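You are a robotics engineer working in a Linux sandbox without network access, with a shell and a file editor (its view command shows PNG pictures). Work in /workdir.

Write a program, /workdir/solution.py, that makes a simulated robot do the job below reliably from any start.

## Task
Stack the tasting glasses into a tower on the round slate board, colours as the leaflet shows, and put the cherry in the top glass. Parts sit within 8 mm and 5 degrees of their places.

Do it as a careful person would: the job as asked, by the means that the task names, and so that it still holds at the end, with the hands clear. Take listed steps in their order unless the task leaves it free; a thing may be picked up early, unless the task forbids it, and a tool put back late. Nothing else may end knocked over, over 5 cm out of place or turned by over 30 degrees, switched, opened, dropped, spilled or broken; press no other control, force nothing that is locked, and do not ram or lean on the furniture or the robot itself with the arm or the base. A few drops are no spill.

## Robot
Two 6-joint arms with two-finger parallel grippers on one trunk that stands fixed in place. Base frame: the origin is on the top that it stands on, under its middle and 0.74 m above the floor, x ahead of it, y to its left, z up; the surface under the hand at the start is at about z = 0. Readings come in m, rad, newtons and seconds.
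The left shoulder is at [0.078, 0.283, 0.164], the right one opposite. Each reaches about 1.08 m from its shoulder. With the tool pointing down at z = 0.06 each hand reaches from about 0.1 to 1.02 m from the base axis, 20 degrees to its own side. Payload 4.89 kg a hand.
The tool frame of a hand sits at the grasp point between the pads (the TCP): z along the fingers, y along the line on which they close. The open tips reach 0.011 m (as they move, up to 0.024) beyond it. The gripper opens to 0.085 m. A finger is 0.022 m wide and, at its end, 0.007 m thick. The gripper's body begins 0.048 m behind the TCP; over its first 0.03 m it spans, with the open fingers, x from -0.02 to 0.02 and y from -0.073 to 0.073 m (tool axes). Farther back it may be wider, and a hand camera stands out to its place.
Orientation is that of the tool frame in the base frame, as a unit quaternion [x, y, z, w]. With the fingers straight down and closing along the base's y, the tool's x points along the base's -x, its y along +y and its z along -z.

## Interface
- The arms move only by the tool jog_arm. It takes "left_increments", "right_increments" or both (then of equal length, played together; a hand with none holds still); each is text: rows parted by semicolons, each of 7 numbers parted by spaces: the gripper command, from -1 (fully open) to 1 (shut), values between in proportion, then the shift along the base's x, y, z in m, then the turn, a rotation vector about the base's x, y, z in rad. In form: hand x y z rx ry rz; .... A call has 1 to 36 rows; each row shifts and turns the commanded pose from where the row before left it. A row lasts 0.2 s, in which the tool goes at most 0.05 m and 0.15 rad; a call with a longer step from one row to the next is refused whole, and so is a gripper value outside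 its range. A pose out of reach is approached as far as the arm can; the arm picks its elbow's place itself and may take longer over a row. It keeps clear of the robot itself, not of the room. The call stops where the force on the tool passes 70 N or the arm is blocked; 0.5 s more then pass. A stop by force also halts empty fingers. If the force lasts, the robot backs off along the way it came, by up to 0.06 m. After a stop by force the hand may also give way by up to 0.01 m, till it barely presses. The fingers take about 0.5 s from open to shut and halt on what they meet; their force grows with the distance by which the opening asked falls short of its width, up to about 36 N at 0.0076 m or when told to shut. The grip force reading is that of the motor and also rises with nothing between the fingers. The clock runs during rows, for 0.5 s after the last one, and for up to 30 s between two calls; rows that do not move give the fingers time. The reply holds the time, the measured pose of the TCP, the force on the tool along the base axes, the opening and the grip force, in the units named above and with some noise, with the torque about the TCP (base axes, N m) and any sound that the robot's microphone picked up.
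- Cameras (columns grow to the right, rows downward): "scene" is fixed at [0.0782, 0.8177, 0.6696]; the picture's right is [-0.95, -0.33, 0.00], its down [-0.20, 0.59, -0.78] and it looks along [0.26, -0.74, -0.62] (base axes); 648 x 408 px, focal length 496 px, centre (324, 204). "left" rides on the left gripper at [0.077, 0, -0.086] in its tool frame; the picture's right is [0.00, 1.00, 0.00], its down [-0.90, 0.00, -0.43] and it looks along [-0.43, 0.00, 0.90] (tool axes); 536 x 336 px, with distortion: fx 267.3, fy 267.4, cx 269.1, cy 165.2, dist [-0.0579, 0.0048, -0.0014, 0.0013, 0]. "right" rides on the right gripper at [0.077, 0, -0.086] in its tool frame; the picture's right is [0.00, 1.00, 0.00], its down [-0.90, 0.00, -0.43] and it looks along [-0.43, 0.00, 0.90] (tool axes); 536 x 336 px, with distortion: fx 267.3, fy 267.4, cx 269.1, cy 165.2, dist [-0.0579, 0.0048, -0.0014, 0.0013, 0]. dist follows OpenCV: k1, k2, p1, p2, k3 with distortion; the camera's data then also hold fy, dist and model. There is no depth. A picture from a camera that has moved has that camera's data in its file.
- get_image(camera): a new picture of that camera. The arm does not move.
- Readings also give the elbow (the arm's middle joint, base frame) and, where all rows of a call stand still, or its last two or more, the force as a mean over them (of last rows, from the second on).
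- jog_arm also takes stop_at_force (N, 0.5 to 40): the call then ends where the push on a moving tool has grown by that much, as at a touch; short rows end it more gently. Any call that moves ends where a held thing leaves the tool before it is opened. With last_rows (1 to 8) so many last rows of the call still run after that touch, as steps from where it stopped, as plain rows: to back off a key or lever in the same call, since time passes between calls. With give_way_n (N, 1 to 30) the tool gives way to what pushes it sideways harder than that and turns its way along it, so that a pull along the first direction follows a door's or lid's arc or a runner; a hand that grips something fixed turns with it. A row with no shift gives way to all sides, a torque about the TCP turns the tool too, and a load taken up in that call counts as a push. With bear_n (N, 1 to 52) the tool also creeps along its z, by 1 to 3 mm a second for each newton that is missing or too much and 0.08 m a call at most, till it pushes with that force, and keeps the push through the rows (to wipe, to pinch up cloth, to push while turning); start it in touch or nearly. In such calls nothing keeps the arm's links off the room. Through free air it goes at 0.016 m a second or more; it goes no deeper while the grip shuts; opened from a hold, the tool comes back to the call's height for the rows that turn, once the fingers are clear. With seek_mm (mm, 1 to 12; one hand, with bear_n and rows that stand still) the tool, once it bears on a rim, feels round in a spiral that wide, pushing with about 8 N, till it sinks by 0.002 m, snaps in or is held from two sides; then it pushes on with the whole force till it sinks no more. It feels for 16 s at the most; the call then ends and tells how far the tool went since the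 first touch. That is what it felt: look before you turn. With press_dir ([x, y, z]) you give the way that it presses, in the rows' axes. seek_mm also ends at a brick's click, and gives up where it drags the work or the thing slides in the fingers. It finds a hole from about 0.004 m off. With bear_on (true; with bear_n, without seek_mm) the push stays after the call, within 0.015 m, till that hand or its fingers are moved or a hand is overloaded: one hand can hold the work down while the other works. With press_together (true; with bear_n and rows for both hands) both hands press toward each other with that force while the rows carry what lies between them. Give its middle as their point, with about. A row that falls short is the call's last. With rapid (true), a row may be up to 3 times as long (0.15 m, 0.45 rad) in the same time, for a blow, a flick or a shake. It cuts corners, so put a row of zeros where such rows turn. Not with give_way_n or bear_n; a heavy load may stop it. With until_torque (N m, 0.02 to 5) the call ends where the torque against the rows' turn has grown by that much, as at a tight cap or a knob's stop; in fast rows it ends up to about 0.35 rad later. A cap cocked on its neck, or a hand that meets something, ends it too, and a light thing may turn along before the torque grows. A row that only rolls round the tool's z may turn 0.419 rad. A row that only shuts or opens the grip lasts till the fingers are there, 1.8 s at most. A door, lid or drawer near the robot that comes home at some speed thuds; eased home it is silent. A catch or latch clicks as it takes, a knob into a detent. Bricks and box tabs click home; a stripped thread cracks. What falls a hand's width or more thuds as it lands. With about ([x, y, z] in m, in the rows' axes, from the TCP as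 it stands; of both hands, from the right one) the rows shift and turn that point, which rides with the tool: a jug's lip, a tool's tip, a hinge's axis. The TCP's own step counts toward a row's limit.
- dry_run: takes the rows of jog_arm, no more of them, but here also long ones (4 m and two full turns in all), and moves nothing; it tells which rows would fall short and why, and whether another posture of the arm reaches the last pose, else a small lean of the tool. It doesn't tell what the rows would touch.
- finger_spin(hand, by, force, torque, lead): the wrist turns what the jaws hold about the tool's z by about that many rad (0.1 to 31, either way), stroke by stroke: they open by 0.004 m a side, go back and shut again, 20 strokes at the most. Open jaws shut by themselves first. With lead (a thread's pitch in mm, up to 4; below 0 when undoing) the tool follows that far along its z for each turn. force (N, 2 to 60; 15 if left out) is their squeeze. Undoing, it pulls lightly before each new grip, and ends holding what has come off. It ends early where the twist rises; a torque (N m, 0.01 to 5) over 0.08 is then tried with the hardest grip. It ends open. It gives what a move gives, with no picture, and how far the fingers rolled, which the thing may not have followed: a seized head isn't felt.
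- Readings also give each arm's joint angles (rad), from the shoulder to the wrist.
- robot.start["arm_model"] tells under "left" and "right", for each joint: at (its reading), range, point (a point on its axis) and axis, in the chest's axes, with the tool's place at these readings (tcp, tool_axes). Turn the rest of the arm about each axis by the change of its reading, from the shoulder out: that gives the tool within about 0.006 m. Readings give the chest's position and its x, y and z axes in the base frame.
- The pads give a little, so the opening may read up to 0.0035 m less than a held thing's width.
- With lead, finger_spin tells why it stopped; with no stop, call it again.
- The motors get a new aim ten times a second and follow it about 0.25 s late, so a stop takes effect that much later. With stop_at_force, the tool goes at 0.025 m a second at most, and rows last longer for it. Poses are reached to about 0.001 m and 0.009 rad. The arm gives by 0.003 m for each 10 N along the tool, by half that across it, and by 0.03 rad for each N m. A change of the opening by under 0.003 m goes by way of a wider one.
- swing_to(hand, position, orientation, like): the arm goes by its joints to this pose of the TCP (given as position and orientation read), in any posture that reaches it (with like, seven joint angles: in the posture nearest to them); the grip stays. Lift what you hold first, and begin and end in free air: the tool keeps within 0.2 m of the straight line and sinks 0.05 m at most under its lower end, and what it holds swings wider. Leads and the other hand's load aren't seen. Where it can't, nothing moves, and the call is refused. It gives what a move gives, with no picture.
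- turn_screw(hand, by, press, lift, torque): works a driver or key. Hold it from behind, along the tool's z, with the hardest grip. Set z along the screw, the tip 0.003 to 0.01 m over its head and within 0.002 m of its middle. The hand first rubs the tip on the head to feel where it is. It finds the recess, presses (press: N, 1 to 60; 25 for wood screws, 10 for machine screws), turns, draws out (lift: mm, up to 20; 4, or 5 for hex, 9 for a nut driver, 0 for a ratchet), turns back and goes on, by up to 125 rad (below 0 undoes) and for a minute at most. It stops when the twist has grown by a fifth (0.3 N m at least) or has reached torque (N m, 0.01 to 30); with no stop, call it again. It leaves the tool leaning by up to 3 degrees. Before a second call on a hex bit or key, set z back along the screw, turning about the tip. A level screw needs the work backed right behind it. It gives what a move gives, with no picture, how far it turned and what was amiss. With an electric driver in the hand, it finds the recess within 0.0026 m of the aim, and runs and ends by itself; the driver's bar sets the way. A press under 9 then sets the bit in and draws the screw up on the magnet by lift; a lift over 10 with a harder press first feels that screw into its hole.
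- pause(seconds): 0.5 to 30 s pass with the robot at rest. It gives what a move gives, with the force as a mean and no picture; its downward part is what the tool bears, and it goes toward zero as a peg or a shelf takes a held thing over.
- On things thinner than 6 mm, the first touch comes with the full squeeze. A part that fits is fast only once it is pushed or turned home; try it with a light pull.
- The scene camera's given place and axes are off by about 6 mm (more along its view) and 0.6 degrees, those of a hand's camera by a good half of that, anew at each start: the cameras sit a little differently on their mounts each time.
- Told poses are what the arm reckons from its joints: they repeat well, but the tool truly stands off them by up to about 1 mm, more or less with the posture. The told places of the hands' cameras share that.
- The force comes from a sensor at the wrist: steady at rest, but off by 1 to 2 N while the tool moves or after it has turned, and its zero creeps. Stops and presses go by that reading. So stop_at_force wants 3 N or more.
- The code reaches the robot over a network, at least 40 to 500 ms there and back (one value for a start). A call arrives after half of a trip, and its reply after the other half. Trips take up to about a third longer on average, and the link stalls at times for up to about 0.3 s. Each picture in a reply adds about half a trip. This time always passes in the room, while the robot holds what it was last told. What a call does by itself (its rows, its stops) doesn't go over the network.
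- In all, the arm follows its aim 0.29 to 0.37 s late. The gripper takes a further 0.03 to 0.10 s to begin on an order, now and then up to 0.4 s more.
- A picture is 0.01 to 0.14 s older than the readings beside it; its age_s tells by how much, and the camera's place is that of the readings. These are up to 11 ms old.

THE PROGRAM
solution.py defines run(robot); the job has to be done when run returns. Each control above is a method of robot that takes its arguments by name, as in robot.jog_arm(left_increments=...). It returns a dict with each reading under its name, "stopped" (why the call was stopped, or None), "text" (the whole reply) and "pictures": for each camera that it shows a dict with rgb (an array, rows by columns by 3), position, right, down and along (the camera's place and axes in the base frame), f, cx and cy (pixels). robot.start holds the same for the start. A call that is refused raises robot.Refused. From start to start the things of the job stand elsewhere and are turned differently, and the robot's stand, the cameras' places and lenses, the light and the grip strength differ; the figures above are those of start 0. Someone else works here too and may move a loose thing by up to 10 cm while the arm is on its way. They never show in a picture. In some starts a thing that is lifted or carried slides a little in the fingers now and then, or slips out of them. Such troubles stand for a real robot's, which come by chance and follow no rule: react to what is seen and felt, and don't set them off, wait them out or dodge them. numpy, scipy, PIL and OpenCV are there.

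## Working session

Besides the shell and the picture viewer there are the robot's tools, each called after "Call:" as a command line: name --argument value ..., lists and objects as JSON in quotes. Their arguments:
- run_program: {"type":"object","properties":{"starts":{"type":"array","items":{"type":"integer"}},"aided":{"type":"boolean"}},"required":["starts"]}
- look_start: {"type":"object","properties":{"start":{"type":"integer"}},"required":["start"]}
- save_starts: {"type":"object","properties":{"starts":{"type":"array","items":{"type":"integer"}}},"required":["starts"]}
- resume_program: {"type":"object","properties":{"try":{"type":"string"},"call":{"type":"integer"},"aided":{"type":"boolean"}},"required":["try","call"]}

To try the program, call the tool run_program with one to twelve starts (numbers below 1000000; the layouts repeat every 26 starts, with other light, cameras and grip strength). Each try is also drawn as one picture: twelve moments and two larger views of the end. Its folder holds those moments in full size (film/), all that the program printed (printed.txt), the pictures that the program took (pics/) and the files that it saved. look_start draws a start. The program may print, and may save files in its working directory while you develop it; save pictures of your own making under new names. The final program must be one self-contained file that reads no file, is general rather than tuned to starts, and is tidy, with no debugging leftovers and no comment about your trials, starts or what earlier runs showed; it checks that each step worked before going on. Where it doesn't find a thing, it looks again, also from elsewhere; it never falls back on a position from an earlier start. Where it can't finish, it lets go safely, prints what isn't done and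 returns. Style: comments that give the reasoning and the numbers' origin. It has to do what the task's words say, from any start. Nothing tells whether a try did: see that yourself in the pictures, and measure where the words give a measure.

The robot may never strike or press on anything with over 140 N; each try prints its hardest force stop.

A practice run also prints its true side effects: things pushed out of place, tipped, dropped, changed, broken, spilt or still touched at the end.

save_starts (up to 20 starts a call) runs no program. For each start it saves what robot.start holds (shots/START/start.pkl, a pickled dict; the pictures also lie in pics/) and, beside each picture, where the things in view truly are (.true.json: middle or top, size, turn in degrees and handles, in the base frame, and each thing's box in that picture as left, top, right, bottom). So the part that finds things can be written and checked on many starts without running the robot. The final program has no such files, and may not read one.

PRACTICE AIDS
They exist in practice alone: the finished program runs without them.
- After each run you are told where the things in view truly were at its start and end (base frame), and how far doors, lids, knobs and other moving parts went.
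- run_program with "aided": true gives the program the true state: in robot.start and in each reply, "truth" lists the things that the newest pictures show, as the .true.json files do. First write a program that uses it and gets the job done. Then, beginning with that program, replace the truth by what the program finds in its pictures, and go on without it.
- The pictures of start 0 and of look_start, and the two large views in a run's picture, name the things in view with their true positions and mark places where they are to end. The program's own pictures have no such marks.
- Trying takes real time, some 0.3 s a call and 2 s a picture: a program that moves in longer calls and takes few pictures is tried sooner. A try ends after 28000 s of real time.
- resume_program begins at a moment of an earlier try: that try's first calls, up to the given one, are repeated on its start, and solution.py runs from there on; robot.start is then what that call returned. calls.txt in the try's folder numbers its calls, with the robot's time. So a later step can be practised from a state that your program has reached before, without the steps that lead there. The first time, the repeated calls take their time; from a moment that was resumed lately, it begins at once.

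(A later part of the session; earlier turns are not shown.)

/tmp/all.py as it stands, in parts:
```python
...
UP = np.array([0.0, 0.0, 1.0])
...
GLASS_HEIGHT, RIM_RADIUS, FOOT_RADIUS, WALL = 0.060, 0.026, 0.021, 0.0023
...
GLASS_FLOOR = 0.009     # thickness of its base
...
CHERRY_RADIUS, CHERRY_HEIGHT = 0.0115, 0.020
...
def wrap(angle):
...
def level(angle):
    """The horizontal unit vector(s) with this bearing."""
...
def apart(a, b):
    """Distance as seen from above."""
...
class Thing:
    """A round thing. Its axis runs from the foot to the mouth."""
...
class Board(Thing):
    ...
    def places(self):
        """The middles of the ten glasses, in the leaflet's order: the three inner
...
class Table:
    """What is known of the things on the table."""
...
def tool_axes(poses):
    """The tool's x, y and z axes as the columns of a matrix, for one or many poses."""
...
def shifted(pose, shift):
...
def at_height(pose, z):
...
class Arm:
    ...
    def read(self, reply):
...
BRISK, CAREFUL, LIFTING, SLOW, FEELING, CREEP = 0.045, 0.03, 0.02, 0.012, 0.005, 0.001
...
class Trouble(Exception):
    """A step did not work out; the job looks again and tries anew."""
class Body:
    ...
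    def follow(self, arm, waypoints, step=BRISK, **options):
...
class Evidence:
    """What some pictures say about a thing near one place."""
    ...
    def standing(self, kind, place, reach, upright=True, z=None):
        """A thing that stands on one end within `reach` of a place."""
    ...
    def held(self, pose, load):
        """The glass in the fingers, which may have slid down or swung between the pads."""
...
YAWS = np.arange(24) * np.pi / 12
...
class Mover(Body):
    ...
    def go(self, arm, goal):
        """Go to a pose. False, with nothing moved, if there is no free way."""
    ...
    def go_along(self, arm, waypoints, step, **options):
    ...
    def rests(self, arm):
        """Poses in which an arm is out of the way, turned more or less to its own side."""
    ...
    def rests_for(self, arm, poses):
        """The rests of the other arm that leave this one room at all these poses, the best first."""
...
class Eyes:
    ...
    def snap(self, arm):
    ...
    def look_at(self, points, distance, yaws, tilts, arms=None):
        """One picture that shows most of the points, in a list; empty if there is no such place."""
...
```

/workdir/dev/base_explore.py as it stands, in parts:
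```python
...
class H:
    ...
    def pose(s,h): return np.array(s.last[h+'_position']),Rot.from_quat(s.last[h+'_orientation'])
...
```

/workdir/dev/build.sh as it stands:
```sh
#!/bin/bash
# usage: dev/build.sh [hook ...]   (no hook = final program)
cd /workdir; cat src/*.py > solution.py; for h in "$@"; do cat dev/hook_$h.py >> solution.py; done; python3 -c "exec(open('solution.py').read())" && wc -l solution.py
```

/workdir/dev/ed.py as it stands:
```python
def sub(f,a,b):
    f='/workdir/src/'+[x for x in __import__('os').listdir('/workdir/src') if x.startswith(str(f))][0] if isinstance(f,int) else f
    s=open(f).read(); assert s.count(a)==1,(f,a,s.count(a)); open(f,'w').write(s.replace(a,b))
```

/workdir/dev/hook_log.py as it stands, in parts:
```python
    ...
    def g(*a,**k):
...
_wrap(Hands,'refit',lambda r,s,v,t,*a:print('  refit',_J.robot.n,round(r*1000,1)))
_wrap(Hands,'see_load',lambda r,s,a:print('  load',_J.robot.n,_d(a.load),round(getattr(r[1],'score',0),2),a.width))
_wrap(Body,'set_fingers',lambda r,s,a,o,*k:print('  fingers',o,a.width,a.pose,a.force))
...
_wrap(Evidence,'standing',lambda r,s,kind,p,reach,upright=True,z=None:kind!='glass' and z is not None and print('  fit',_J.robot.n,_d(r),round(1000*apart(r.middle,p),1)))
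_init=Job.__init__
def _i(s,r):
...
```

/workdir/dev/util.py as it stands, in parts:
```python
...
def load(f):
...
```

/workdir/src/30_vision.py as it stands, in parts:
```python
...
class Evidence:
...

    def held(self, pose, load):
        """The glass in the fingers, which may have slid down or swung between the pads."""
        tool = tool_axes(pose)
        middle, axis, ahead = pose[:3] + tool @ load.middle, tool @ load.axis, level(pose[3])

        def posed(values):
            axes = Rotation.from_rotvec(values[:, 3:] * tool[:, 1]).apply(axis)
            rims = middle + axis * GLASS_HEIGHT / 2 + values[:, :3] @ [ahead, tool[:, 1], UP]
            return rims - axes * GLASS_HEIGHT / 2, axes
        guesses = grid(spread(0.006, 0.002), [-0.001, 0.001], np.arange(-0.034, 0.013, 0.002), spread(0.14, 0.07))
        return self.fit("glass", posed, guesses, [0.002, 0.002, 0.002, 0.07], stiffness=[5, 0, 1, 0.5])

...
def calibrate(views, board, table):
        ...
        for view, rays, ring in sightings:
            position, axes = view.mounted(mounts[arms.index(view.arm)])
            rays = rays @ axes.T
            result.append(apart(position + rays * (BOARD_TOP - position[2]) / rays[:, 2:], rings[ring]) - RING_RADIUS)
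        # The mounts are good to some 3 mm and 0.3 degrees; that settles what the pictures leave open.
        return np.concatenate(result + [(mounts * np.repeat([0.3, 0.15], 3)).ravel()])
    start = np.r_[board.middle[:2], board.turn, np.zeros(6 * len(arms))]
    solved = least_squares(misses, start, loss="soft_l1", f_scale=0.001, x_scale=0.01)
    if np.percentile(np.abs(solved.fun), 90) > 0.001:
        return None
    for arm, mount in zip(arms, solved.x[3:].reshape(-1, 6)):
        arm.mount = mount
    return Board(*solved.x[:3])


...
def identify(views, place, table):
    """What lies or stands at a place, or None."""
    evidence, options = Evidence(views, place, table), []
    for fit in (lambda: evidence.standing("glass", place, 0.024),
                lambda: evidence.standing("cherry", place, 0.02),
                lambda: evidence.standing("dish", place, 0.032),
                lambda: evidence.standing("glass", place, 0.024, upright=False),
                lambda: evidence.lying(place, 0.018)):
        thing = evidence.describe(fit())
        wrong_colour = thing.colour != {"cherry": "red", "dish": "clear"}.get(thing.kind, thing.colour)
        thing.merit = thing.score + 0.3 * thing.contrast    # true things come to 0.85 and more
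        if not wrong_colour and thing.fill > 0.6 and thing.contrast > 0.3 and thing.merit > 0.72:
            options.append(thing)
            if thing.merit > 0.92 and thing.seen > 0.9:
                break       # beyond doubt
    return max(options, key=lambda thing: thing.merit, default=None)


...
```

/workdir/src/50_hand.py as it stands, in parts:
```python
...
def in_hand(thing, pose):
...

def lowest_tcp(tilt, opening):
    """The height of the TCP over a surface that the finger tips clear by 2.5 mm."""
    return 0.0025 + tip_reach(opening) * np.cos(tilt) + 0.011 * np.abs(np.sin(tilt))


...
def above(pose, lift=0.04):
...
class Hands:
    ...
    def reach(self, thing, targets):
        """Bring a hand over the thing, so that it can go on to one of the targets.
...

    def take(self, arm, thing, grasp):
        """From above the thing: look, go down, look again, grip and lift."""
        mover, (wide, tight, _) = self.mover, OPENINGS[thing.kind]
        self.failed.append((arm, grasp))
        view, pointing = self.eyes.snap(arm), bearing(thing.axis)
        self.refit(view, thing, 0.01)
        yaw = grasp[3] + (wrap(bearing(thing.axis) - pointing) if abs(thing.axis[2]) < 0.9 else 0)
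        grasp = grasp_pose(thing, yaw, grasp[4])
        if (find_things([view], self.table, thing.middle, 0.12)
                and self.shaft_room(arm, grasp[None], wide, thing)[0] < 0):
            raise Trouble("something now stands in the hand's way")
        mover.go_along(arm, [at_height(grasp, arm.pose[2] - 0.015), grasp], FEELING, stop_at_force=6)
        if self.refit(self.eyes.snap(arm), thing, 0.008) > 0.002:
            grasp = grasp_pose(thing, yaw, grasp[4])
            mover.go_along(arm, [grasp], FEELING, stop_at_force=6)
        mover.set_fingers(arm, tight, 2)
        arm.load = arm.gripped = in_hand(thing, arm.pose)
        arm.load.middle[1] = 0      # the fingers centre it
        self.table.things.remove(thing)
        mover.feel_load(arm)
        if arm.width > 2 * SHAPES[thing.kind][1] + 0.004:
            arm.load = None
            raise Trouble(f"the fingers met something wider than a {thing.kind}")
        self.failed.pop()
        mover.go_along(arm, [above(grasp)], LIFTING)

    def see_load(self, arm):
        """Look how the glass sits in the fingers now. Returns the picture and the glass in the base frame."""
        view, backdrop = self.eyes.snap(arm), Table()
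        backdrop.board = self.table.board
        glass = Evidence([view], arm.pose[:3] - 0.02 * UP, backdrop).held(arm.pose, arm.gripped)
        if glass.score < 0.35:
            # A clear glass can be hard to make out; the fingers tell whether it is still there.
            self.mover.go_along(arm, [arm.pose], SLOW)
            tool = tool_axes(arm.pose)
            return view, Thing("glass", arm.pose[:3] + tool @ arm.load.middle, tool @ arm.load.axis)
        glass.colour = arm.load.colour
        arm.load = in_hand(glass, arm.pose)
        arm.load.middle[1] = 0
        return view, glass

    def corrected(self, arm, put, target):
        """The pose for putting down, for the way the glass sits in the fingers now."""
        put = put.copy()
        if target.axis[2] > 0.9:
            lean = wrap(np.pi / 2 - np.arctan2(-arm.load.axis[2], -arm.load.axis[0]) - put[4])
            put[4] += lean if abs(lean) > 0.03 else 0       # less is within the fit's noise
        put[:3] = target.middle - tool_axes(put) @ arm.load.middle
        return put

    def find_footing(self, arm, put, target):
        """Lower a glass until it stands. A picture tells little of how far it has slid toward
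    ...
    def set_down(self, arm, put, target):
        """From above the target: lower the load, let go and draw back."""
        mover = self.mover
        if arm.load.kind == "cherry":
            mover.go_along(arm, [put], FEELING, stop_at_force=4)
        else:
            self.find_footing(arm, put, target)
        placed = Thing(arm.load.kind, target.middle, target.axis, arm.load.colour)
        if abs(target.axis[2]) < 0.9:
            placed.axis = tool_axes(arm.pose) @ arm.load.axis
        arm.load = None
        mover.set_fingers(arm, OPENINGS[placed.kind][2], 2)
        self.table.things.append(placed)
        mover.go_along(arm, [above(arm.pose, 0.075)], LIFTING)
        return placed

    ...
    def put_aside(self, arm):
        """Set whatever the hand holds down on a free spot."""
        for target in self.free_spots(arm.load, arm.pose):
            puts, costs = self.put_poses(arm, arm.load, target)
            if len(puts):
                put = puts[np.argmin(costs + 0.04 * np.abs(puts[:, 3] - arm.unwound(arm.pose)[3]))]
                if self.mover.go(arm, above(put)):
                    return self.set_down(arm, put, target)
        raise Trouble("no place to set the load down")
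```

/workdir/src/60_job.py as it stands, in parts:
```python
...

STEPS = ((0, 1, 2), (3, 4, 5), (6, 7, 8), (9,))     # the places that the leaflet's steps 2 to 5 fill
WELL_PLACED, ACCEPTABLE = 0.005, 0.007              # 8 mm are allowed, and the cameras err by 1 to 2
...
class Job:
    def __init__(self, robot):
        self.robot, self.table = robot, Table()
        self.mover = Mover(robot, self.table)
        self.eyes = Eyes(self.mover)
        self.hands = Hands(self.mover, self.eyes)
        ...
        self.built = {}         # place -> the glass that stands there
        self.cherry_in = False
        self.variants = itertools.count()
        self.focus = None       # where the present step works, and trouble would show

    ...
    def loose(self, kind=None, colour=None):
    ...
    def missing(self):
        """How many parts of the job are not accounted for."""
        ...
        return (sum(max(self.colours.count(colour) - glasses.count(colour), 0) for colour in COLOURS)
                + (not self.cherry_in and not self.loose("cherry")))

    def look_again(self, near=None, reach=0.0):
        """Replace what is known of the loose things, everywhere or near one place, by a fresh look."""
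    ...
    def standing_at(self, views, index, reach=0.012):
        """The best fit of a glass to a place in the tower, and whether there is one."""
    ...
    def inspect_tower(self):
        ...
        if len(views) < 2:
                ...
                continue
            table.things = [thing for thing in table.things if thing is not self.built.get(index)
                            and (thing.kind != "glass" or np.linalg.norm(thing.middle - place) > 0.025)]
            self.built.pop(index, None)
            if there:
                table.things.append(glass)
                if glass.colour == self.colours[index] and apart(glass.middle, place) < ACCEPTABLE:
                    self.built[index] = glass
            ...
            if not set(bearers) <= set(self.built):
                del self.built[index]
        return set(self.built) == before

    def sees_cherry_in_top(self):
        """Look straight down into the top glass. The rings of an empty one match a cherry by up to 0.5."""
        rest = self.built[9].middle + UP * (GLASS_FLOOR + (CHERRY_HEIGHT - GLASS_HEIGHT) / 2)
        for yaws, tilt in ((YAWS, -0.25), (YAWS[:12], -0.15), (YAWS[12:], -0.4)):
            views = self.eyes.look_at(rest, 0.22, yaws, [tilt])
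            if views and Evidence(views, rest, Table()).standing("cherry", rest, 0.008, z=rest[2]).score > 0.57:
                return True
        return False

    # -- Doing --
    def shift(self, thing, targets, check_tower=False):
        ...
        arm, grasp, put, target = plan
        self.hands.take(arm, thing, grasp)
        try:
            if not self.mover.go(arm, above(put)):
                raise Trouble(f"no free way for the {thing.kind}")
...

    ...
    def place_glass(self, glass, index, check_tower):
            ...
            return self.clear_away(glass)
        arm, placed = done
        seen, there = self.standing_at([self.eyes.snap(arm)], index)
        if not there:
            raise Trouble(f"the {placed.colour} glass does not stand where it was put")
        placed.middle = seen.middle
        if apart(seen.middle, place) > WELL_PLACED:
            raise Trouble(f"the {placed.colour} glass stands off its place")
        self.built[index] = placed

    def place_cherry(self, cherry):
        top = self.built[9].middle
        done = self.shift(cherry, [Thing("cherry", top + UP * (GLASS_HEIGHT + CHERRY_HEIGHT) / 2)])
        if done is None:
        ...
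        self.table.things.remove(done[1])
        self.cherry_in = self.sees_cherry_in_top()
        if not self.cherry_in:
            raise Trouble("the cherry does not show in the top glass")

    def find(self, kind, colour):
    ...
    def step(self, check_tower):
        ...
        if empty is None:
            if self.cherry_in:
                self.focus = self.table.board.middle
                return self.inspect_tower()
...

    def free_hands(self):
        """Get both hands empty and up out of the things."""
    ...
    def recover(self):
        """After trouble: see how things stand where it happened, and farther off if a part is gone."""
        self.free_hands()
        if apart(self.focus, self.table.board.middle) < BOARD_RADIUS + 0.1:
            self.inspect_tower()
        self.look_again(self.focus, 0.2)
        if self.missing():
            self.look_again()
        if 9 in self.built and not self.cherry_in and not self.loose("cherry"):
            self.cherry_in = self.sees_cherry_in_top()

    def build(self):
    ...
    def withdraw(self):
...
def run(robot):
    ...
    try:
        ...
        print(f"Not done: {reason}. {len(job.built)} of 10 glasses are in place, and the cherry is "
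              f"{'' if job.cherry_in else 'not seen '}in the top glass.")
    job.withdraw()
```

```bash
cd /workdir && cat > dev/t_cherry2.py <<'E'
exec(open('dev/off.py').read())
import re
num=lambda s:np.array([float(x) for x in re.split(r'[ ,]+',s.strip())])
for d in sorted(glob.glob('runs/%s'%sys.argv[1])):
    L=open(d+'/log.txt').read()
    try:
        rel=num(re.findall(r'fingers 0.036 \S+ \[(.*?)\]',L)[-1]); g=re.findall(r'fingers 0.016 (\S+) \[(.*?)\]',L)[-1]
        c=re.findall(r'fit \d+ cherry/None \[(.*?)\] ax\S+ \S+ \S+ (\S+)',L)[-1]; red=num(re.findall(r'stand \d+ 9 glass/red \[(.*?)\]',L)[-1])
    except Exception as e: print(d,'-'); continue
    o=(num(c[0])-red)*1e3; r=(rel[:3]-red)*1e3; a=level(rel[3]); y=level(rel[3]+np.pi/2)
    print('%-12s w%s gt%5.2f pt%5.2f aim a%5.1f y%5.1f | end a%5.1f y%5.1f | world %5.1f %5.1f | %4.1f %s'%(d[5:],g[0],num(g[1])[4],rel[4],r@a,r@y,o@a,o@y,o[0],o[1],np.hypot(*o[:2]),c[1]))
E
python3 dev/t_cherry2.py '01[0168]_*'
```

```text
010_start1   w0.0228 gt 0.50 pt-0.00 aim a  1.4 y -1.6 | end a  4.5 y -0.3 | world  -0.3  -4.5 |  4.5 s0.82
011_start0   w0.0223 gt-0.50 pt 0.00 aim a -0.5 y -0.0 | end a -5.3 y -1.5 | world  -5.3  -1.5 |  5.5 s0.75
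runs/011_start15 -
runs/011_start2 -
011_start21  w0.0228 gt-0.00 pt 0.00 aim a  0.2 y -0.8 | end a  0.4 y  8.0 | world   4.3   6.7 |  8.0 s0.79
011_start5   w0.0224 gt-0.50 pt 0.00 aim a  0.7 y -1.1 | end a  3.7 y -3.3 | world   2.7  -4.2 |  5.0 s0.72
011_start7   w0.022 gt 0.00 pt-0.00 aim a -0.2 y -0.9 | end a -6.1 y -5.2 | world   7.5  -2.7 |  8.0 s0.79
016_start11  w0.0229 gt 0.00 pt-0.00 aim a  1.0 y  0.7 | end a  2.0 y  3.1 | world   3.3   1.7 |  3.7 s0.66
016_start15  w0.0228 gt-0.00 pt 0.00 aim a -0.8 y -0.1 | end a  1.1 y  3.5 | world   2.7   2.5 |  3.7 s0.70
runs/016_start2 -
016_start3   w0.0228 gt 0.25 pt-0.00 aim a  1.3 y  0.2 | end a -2.0 y -2.9 | world   3.3  -1.2 |  3.5 s0.75
016_start4   w0.0227 gt-0.25 pt 0.00 aim a  0.4 y  1.6 | end a  5.1 y  4.1 | world   6.5   1.0 |  6.6 s0.82
016_start6   w0.0224 gt 0.00 pt-0.00 aim a -1.0 y -0.7 | end a  0.5 y -0.9 | world   0.0  -1.0 |  1.0 s0.72
016_start8   w0.0225 gt-0.25 pt 0.00 aim a  0.0 y  0.0 | end a  7.1 y -5.6 | world   8.3  -3.5 |  9.0 s0.78
016_start9   w0.0227 gt-0.25 pt 0.00 aim a  0.3 y -0.9 | end a  2.6 y -0.5 | world   2.0  -1.7 |  2.6 s0.79
018_start10  w0.0227 gt 0.24 pt 0.00 aim a  0.8 y  1.4 | end a -4.6 y  1.6 | world   2.7   4.0 |  4.8 s0.73
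018_start12  w0.0228 gt-0.00 pt-0.00 aim a -0.0 y  1.0 | end a  2.1 y  2.4 | world   3.0   1.0 |  3.2 s0.71
018_start13  w0.0228 gt-0.25 pt 0.01 aim a  1.7 y  0.9 | end a  3.7 y  3.1 | world   4.8   0.8 |  4.9 s0.77
018_start14  w0.0227 gt 0.00 pt-0.00 aim a  2.8 y  0.1 | end a  1.9 y -8.7 | world  -4.8  -7.5 |  8.9 s0.76
018_start16  w0.0224 gt 0.25 pt 0.00 aim a  0.8 y -1.2 | end a -3.9 y  4.7 | world  -1.0   6.0 |  6.1 s0.79
018_start17  w0.0223 gt 0.50 pt-0.00 aim a  2.7 y -1.2 | end a -5.6 y -0.1 | world   1.3   5.5 |  5.7 s0.72
018_start18  w0.0228 gt-0.00 pt 0.00 aim a  0.6 y  0.4 | end a -1.1 y -1.0 | world  -1.5  -0.3 |  1.5 s0.73
018_start19  w0.0224 gt 0.50 pt-0.01 aim a -0.1 y -0.3 | end a -6.0 y -0.1 | world   4.2   4.3 |  6.0 s0.71
018_start2   w0.0228 gt 0.25 pt-0.00 aim a  0.5 y -0.1 | end a -3.5 y -2.9 | world  -4.5  -0.7 |  4.6 s0.75
018_start20  w0.0228 gt-0.50 pt-0.00 aim a  0.3 y -0.5 | end a  5.2 y  3.4 | world   2.8   5.5 |  6.2 s0.78
018_start22  w0.0224 gt 0.00 pt-0.00 aim a  0.7 y -0.6 | end a  2.0 y  3.5 | world   3.5   2.0 |  4.0 s0.74
018_start23  w0.0224 gt 0.00 pt-0.00 aim a  0.9 y -2.3 | end a -2.9 y  7.5 | world   8.0   0.8 |  8.0 s0.77
```

```bash
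cd /workdir && cat > /tmp/e1.py <<'E'
exec(open('dev/ed.py').read())
sub(30,"""    if np.percentile(np.abs(solved.fun), 90) > 0.001:
""","""    if np.percentile(np.abs(solved.fun), 90) > 0.002:       # about two pixels
""")
sub(30,"""        if not wrong_colour and thing.fill > 0.6 and thing.contrast > 0.3 and thing.merit > 0.72:
""","""        if not wrong_colour and thing.seen > 0.55 and thing.fill > 0.6 and thing.contrast > 0.3 and thing.merit > 0.72:
""")
sub(50,'''def lowest_tcp(''','''def in_room(load, pose):
    tool = tool_axes(pose)
    return Thing(load.kind, pose[:3] + tool @ load.middle, tool @ load.axis, load.colour)


def lowest_tcp(''')
sub(50,'''        glass = Evidence([view], arm.pose[:3] - 0.02 * UP, backdrop).held(arm.pose, arm.gripped)
        if glass.score < 0.35:
            # A clear glass can be hard to make out; the fingers tell whether it is still there.
            self.mover.go_along(arm, [arm.pose], SLOW)
            tool = tool_axes(arm.pose)
            return view, Thing("glass", arm.pose[:3] + tool @ arm.load.middle, tool @ arm.load.axis)
        glass.colour = arm.load.colour
        arm.load = in_hand(glass, arm.pose)
''','''        glass = in_room(arm.gripped, arm.pose)
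        seen = Evidence([view], glass.middle, backdrop).held(glass, arm.pose[3])
        if seen.score < 0.35:
            # A clear glass can be hard to make out; the fingers tell whether it is still there.
            self.mover.go_along(arm, [arm.pose], SLOW)
            return view, in_room(arm.load, arm.pose)
        if seen.axis @ glass.axis < np.cos(0.06):
            glass.middle, glass.axis = seen.middle, seen.axis
        else:
            # Unless it has clearly swung, it can only have slid straight up or down.
            glass.middle[2] = seen.middle[2]
        arm.load = in_hand(glass, arm.pose)
''')
sub(50,'''            lean = wrap(np.pi / 2 - np.arctan2(-arm.load.axis[2], -arm.load.axis[0]) - put[4])
            put[4] += lean if abs(lean) > 0.03 else 0       # less is within the fit's noise
''','''            put[4] = wrap(np.pi / 2 - np.arctan2(-arm.load.axis[2], -arm.load.axis[0]))
''')
sub(30,'''    def held(self, pose, load):
        """The glass in the fingers, which may have slid down or swung between the pads."""
        tool = tool_axes(pose)
        middle, axis, ahead = pose[:3] + tool @ load.middle, tool @ load.axis, level(pose[3])

        def posed(values):
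            axes = Rotation.from_rotvec(values[:, 3:] * tool[:, 1]).apply(axis)
            rims = middle + axis * GLASS_HEIGHT / 2 + values[:, :3] @ [ahead, tool[:, 1], UP]
''','''    def held(self, glass, yaw):
        """A glass in the fingers, which may have slid or swung between the pads."""
        ahead, across = level([yaw, yaw + np.pi / 2])

        def posed(values):
            axes = Rotation.from_rotvec(values[:, 3:] * across).apply(glass.axis)
            rims = glass.middle + glass.axis * GLASS_HEIGHT / 2 + values[:, :3] @ [ahead, across, UP]
''')
sub(50,'''    def take(self, arm, thing, grasp):
        """From above the thing: look, go down, look again, grip and lift."""''','''    def grip(self, arm, thing, grasp):
        """From above the thing: look, go down, look again and close the fingers."""''')
sub(50,'''        self.failed.pop()
        mover.go_along(arm, [above(grasp)], LIFTING)
''','''        self.failed.pop()
        return grasp
''')
sub(50,'''        """From above the target: lower the load, let go and draw back."""
        mover = self.mover
        if arm.load.kind == "cherry":
            mover.go_along(arm, [put], FEELING, stop_at_force=4)
        else:
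            self.find_footing(arm, put, target)
        placed =''','''        """From above the target: lower the load and let go."""
        if arm.load.kind == "cherry":
            self.mover.go_along(arm, [put], FEELING, stop_at_force=4)
        else:
            self.find_footing(arm, put, target)
        return self.let_go(arm, target)

    def ease(self, arm, target):
        """Move a glass that has just been gripped by a few millimetres, barely lifted, and let go."""
        put = shifted(arm.pose, (target.middle - in_room(arm.load, arm.pose).middle) * [1, 1, 0])
        self.mover.go_along(arm, shifted([arm.pose, put], 0.002 * UP), CREEP)
        self.mover.follow(arm, [shifted(put, -0.002 * UP)], CREEP, stop_at_force=3)
        return self.let_go(arm, target)

    def let_go(self, arm, target):
        """Open the fingers and draw them back. Returns the load as it now rests."""
        mover = self.mover
        placed =''')
sub(50,'''        raise Trouble("no place to set the load down")
''','''        raise Trouble("no place to set the load down")

    def abandon(self, arm):
        """The last resort: lower the load where it is until it rests on something, and let go."""
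        floor = lowest_tcp(arm.pose[4], arm.width)
        self.mover.follow(arm, [at_height(arm.pose, floor)], 2 * CREEP, stop_at_force=3)
        self.let_go(arm, in_room(arm.load, arm.pose))
''')
sub(60,'''        self.hands.take(arm, thing, grasp)
        try:
''','''        grasp = self.hands.grip(arm, thing, grasp)
        try:
            self.mover.go_along(arm, [above(grasp)], LIFTING)
''')
sub(60,'''            table.things = [thing for thing in table.things if thing is not self.built.get(index)
                            and (thing.kind != "glass" or np.linalg.norm(thing.middle - place) > 0.025)]
            self.built.pop(index, None)
            if there:
                table.things.append(glass)
''','''            known = self.built.pop(index, None)
            table.things = [thing for thing in table.things if thing is not known
                            and (thing.kind != "glass" or np.linalg.norm(thing.middle - place) > 0.025)]
            if there:
                if known is not None and apart(glass.middle, known.middle) < 0.006:
                    # Others now tint it or half hide it; it showed better when it was put down.
                    glass.colour = known.colour
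                    glass.middle = known.middle if glass.seen < 0.33 * len(views) else glass.middle
                table.things.append(glass)
''')
sub(60,'''                del self.built[index]
        return set(self.built) == before
''','''                del self.built[index]
        self.cherry = self.cherry if TOP in self.built else None
        return set(self.built) == before
''')
sub(60,'''    def sees_cherry_in_top(self):
        """Look straight down into the top glass. The rings of an empty one match a cherry by up to 0.5."""
        rest = self.built[9].middle + UP * (GLASS_FLOOR + (CHERRY_HEIGHT - GLASS_HEIGHT) / 2)
        for yaws, tilt in ((YAWS, -0.25), (YAWS[:12], -0.15), (YAWS[12:], -0.4)):
            views = self.eyes.look_at(rest, 0.22, yaws, [tilt])
            if views and Evidence(views, rest, Table()).standing("cherry", rest, 0.008, z=rest[2]).score > 0.57:
                return True
        return False
''','''    def cherry_in_top(self):
        """The cherry as it shows from straight above the top glass, or None."""
        rest = self.built[TOP].middle + UP * (GLASS_FLOOR + (CHERRY_HEIGHT - GLASS_HEIGHT) / 2)
        for yaws, tilt in ((YAWS, -0.25), (YAWS[:12], -0.15), (YAWS[12:], -0.4)):
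            for view in self.eyes.look_at(rest, 0.22, yaws, [tilt]):
                cherry = Evidence([view], rest, Table()).standing("cherry", rest, 0.008, z=rest[2])
                if cherry.score > 0.57:     # the rims below an empty glass match by up to 0.5
                    return cherry
        return None
''')
sub(60,'''        arm, placed = done
        seen, there = self.standing_at([self.eyes.snap(arm)], index)
        if not there:
            raise Trouble(f"the {placed.colour} glass does not stand where it was put")
        placed.middle = seen.middle
        if apart(seen.middle, place) > WELL_PLACED:
            raise Trouble(f"the {placed.colour} glass stands off its place")
        self.built[index] = placed

    def place_cherry(self, cherry):
        top = self.built[9].middle
''','''        self.confirm(*done, index)

    def confirm(self, arm, placed, index):
        """Look whether the glass that the hand has just left stands at its place."""
        seen, there = self.standing_at([self.eyes.snap(arm)], index)
        if not there:
            raise Trouble(f"the {placed.colour} glass does not stand where it was put")
        placed.middle = seen.middle
        if apart(seen.middle, self.table.board.places()[index]) > WELL_PLACED:
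            raise Trouble(f"the {placed.colour} glass stands off its place")
        self.built[index] = placed

    def place_cherry(self, cherry):
        top = self.built[TOP].middle
''')
sub(60,'''        self.cherry_in = self.sees_cherry_in_top()
        if not self.cherry_in:
            raise Trouble("the cherry does not show in the top glass")
''','''        self.cherry = self.cherry_in_top()
        if self.cherry is None:
            raise Trouble("the cherry does not show in the top glass")
        if apart(self.cherry.middle, self.table.board.middle) > 0.0065:
            self.centre_cherry()

    def centre_cherry(self):
        """A cherry that has rolled to the wall lies 8 to 9 mm off the glass's axis. With the glass
        eased a third of that the other way, both are well within 8 mm of their places."""
        glass = self.built[TOP]
        target = Thing("glass", self.table.board.places()[TOP] - (self.cherry.middle - glass.middle) * [1, 1, 0] / 3)
        plan = self.hands.reach(glass, [target])
        if plan is not None:
            arm, grasp, _, _ = plan
            self.hands.grip(arm, glass, grasp)
            del self.built[TOP]
            self.cherry = None
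            self.confirm(arm, self.hands.ease(arm, target), TOP)
''')
sub(60,'''            if self.cherry_in:
                self.focus''','''            if self.cherry is None and not self.loose("cherry"):
                self.cherry = self.cherry_in_top()
            if self.cherry is not None:
                self.focus''')
sub(60,'''        if self.missing():
            self.look_again()
        if 9 in self.built and not self.cherry_in and not self.loose("cherry"):
            self.cherry_in = self.sees_cherry_in_top()
''','''        if self.missing():
            self.look_again()
''')
sub(60,"        self.cherry_in = False\n","        self.cherry = None      # once it has been seen in the top glass\n")
sub(60,'''+ (not self.cherry_in and not self.loose("cherry")))''','''+ (self.cherry is None and not self.loose("cherry")))''')
sub(60,"""STEPS = ((0, 1, 2), (3, 4, 5), (6, 7, 8), (9,))     #""","""TOP = 9
STEPS = ((0, 1, 2), (3, 4, 5), (6, 7, 8), (TOP,))   #""")
sub(60,'''        try:
            self.free_hands()
            for arm in sorted(self.mover.arms, key=lambda arm: apart(arm.pose, arm.base), reverse=True):
                other = self.mover.other(arm)
                if not any(self.mover.go(arm, rest) for rest in self.mover.rests_for(other, [other.pose])):
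                    raise Trouble(f"no free way for the {arm.name} arm")
        except Trouble as trouble:
            print(f"The hands could not be drawn right back: {trouble}")
''','''        """End with both hands empty and well away from the things."""
        mover = self.mover
        for attempt in range(4):
            try:
                for arm in mover.arms:
                    if attempt >= 2 and arm.load is not None:
                        self.hands.abandon(arm)
                self.free_hands()
                for arm in sorted(mover.arms, key=lambda arm: apart(arm.pose, arm.base), reverse=True):
                    other = mover.other(arm)
                    if not any(mover.go(arm, rest) for rest in mover.rests_for(other, [other.pose])):
                        raise Trouble(f"no free way for the {arm.name} arm")
                return
            except Trouble as trouble:
                print(f"The hands are not yet drawn back: {trouble}")
''')
sub(60,'''{'' if job.cherry_in else 'not seen '}in the top glass.")
    job.withdraw()''','''{'' if job.cherry else 'not seen '}in the top glass.")
    finally:
        job.withdraw()''')
sub('/workdir/dev/hook_log.py',"round(getattr(r[1],'score',0),2)","round(_H[0].score,2)")
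sub('/workdir/dev/hook_log.py',"_init=Job.__init__","_H=[0]\n_wrap(Evidence,'held',lambda r,*a:_H.__setitem__(0,r))\n_init=Job.__init__")
E
python3 /tmp/e1.py && grep -n "cherry_in\b" src/*.py; dev/build.sh log; tail -30 runs/018_start14/calls.txt | cut -c1-100; grep -n "cherry" runs/018_start14/log.txt | tail -5 | cut -c1-150; cat dev/hook_probe.py | head -30
```

```text
1891 solution.py
521 812.9 s jog_arm
522 812.9 s get_image
523 814.1 s jog_arm
524 815.1 s jog_arm
525 817.4 s jog_arm
526 817.5 s dry_run
527 823.3 s jog_arm
528 826.2 s jog_arm
529 827.2 s jog_arm
530 828.3 s jog_arm
531 830.1 s jog_arm
532 830.3 s dry_run
533 831.9 s jog_arm
534 832.0 s get_image
535 832.2 s dry_run
536 837.2 s jog_arm
537 837.3 s get_image
538 837.4 s dry_run
539 840.1 s jog_arm
540 840.1 s get_image
541 840.3 s dry_run
542 847.8 s jog_arm
543 847.8 s get_image
544 848.0 s dry_run
545 850.8 s jog_arm
546 850.9 s get_image
547 851.9 s dry_run
548 855.7 s jog_arm
549 855.8 s dry_run
550 857.1 s jog_arm
111:reach 519 807.0 cherry/red [ 0.4005 -0.4225  0.01  ] ax[0. 0. 1.] s0.95 n4.0 ('right', array([-0.79,  0.  ]), array([ 0.289,  0.016,  0.215, -0.78
112:  fit 520 cherry/None [ 0.4003 -0.423   0.01  ] ax[0. 0. 1.] s0.87 n1.0 0.6
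114:  fit 522 cherry/None [ 0.4    -0.4232  0.01  ] ax[0. 0. 1.] s0.86 n1.0 0.4
118:  fit 534 cherry/None [0.2823 0.0096 0.148 ] ax[0. 0. 1.] s0.76 n1.0 8.8
130:The tower stands, with the cherry in the top glass.


def run(robot):
    np.set_printoptions(suppress=True, precision=4)
    robot.start["pictures"]["scene"]={"position":np.array([0,2.,2])}
    b=Body(robot); a=b.arms[0]; a.asked=0.04
    print(a.pose, a.force)
    rows=rows_for(a,trace([a.pose,at_height(a.pose,.049)],CREEP)[1:]); print(len(rows))
    for part in (rows[:36],np.vstack([rows[36:],np.zeros(6)])):
        r=robot.jog_arm(**increments(a,part),stop_at_force=3); a.read(r); print(a.pose,a.force,r['stopped'],[l for l in r['text'].split('\n') if not l.startswith(('left_','right_','chest'))])
```

```bash
cd /workdir && sed -i 's/self.table.board.middle) > 0.0065/self.table.board.middle) > 0.002/' solution.py && grep -n "board.middle) > 0.002" solution.py
```

```text
1717:        if apart(self.cherry.middle, self.table.board.middle) > 0.002:
```

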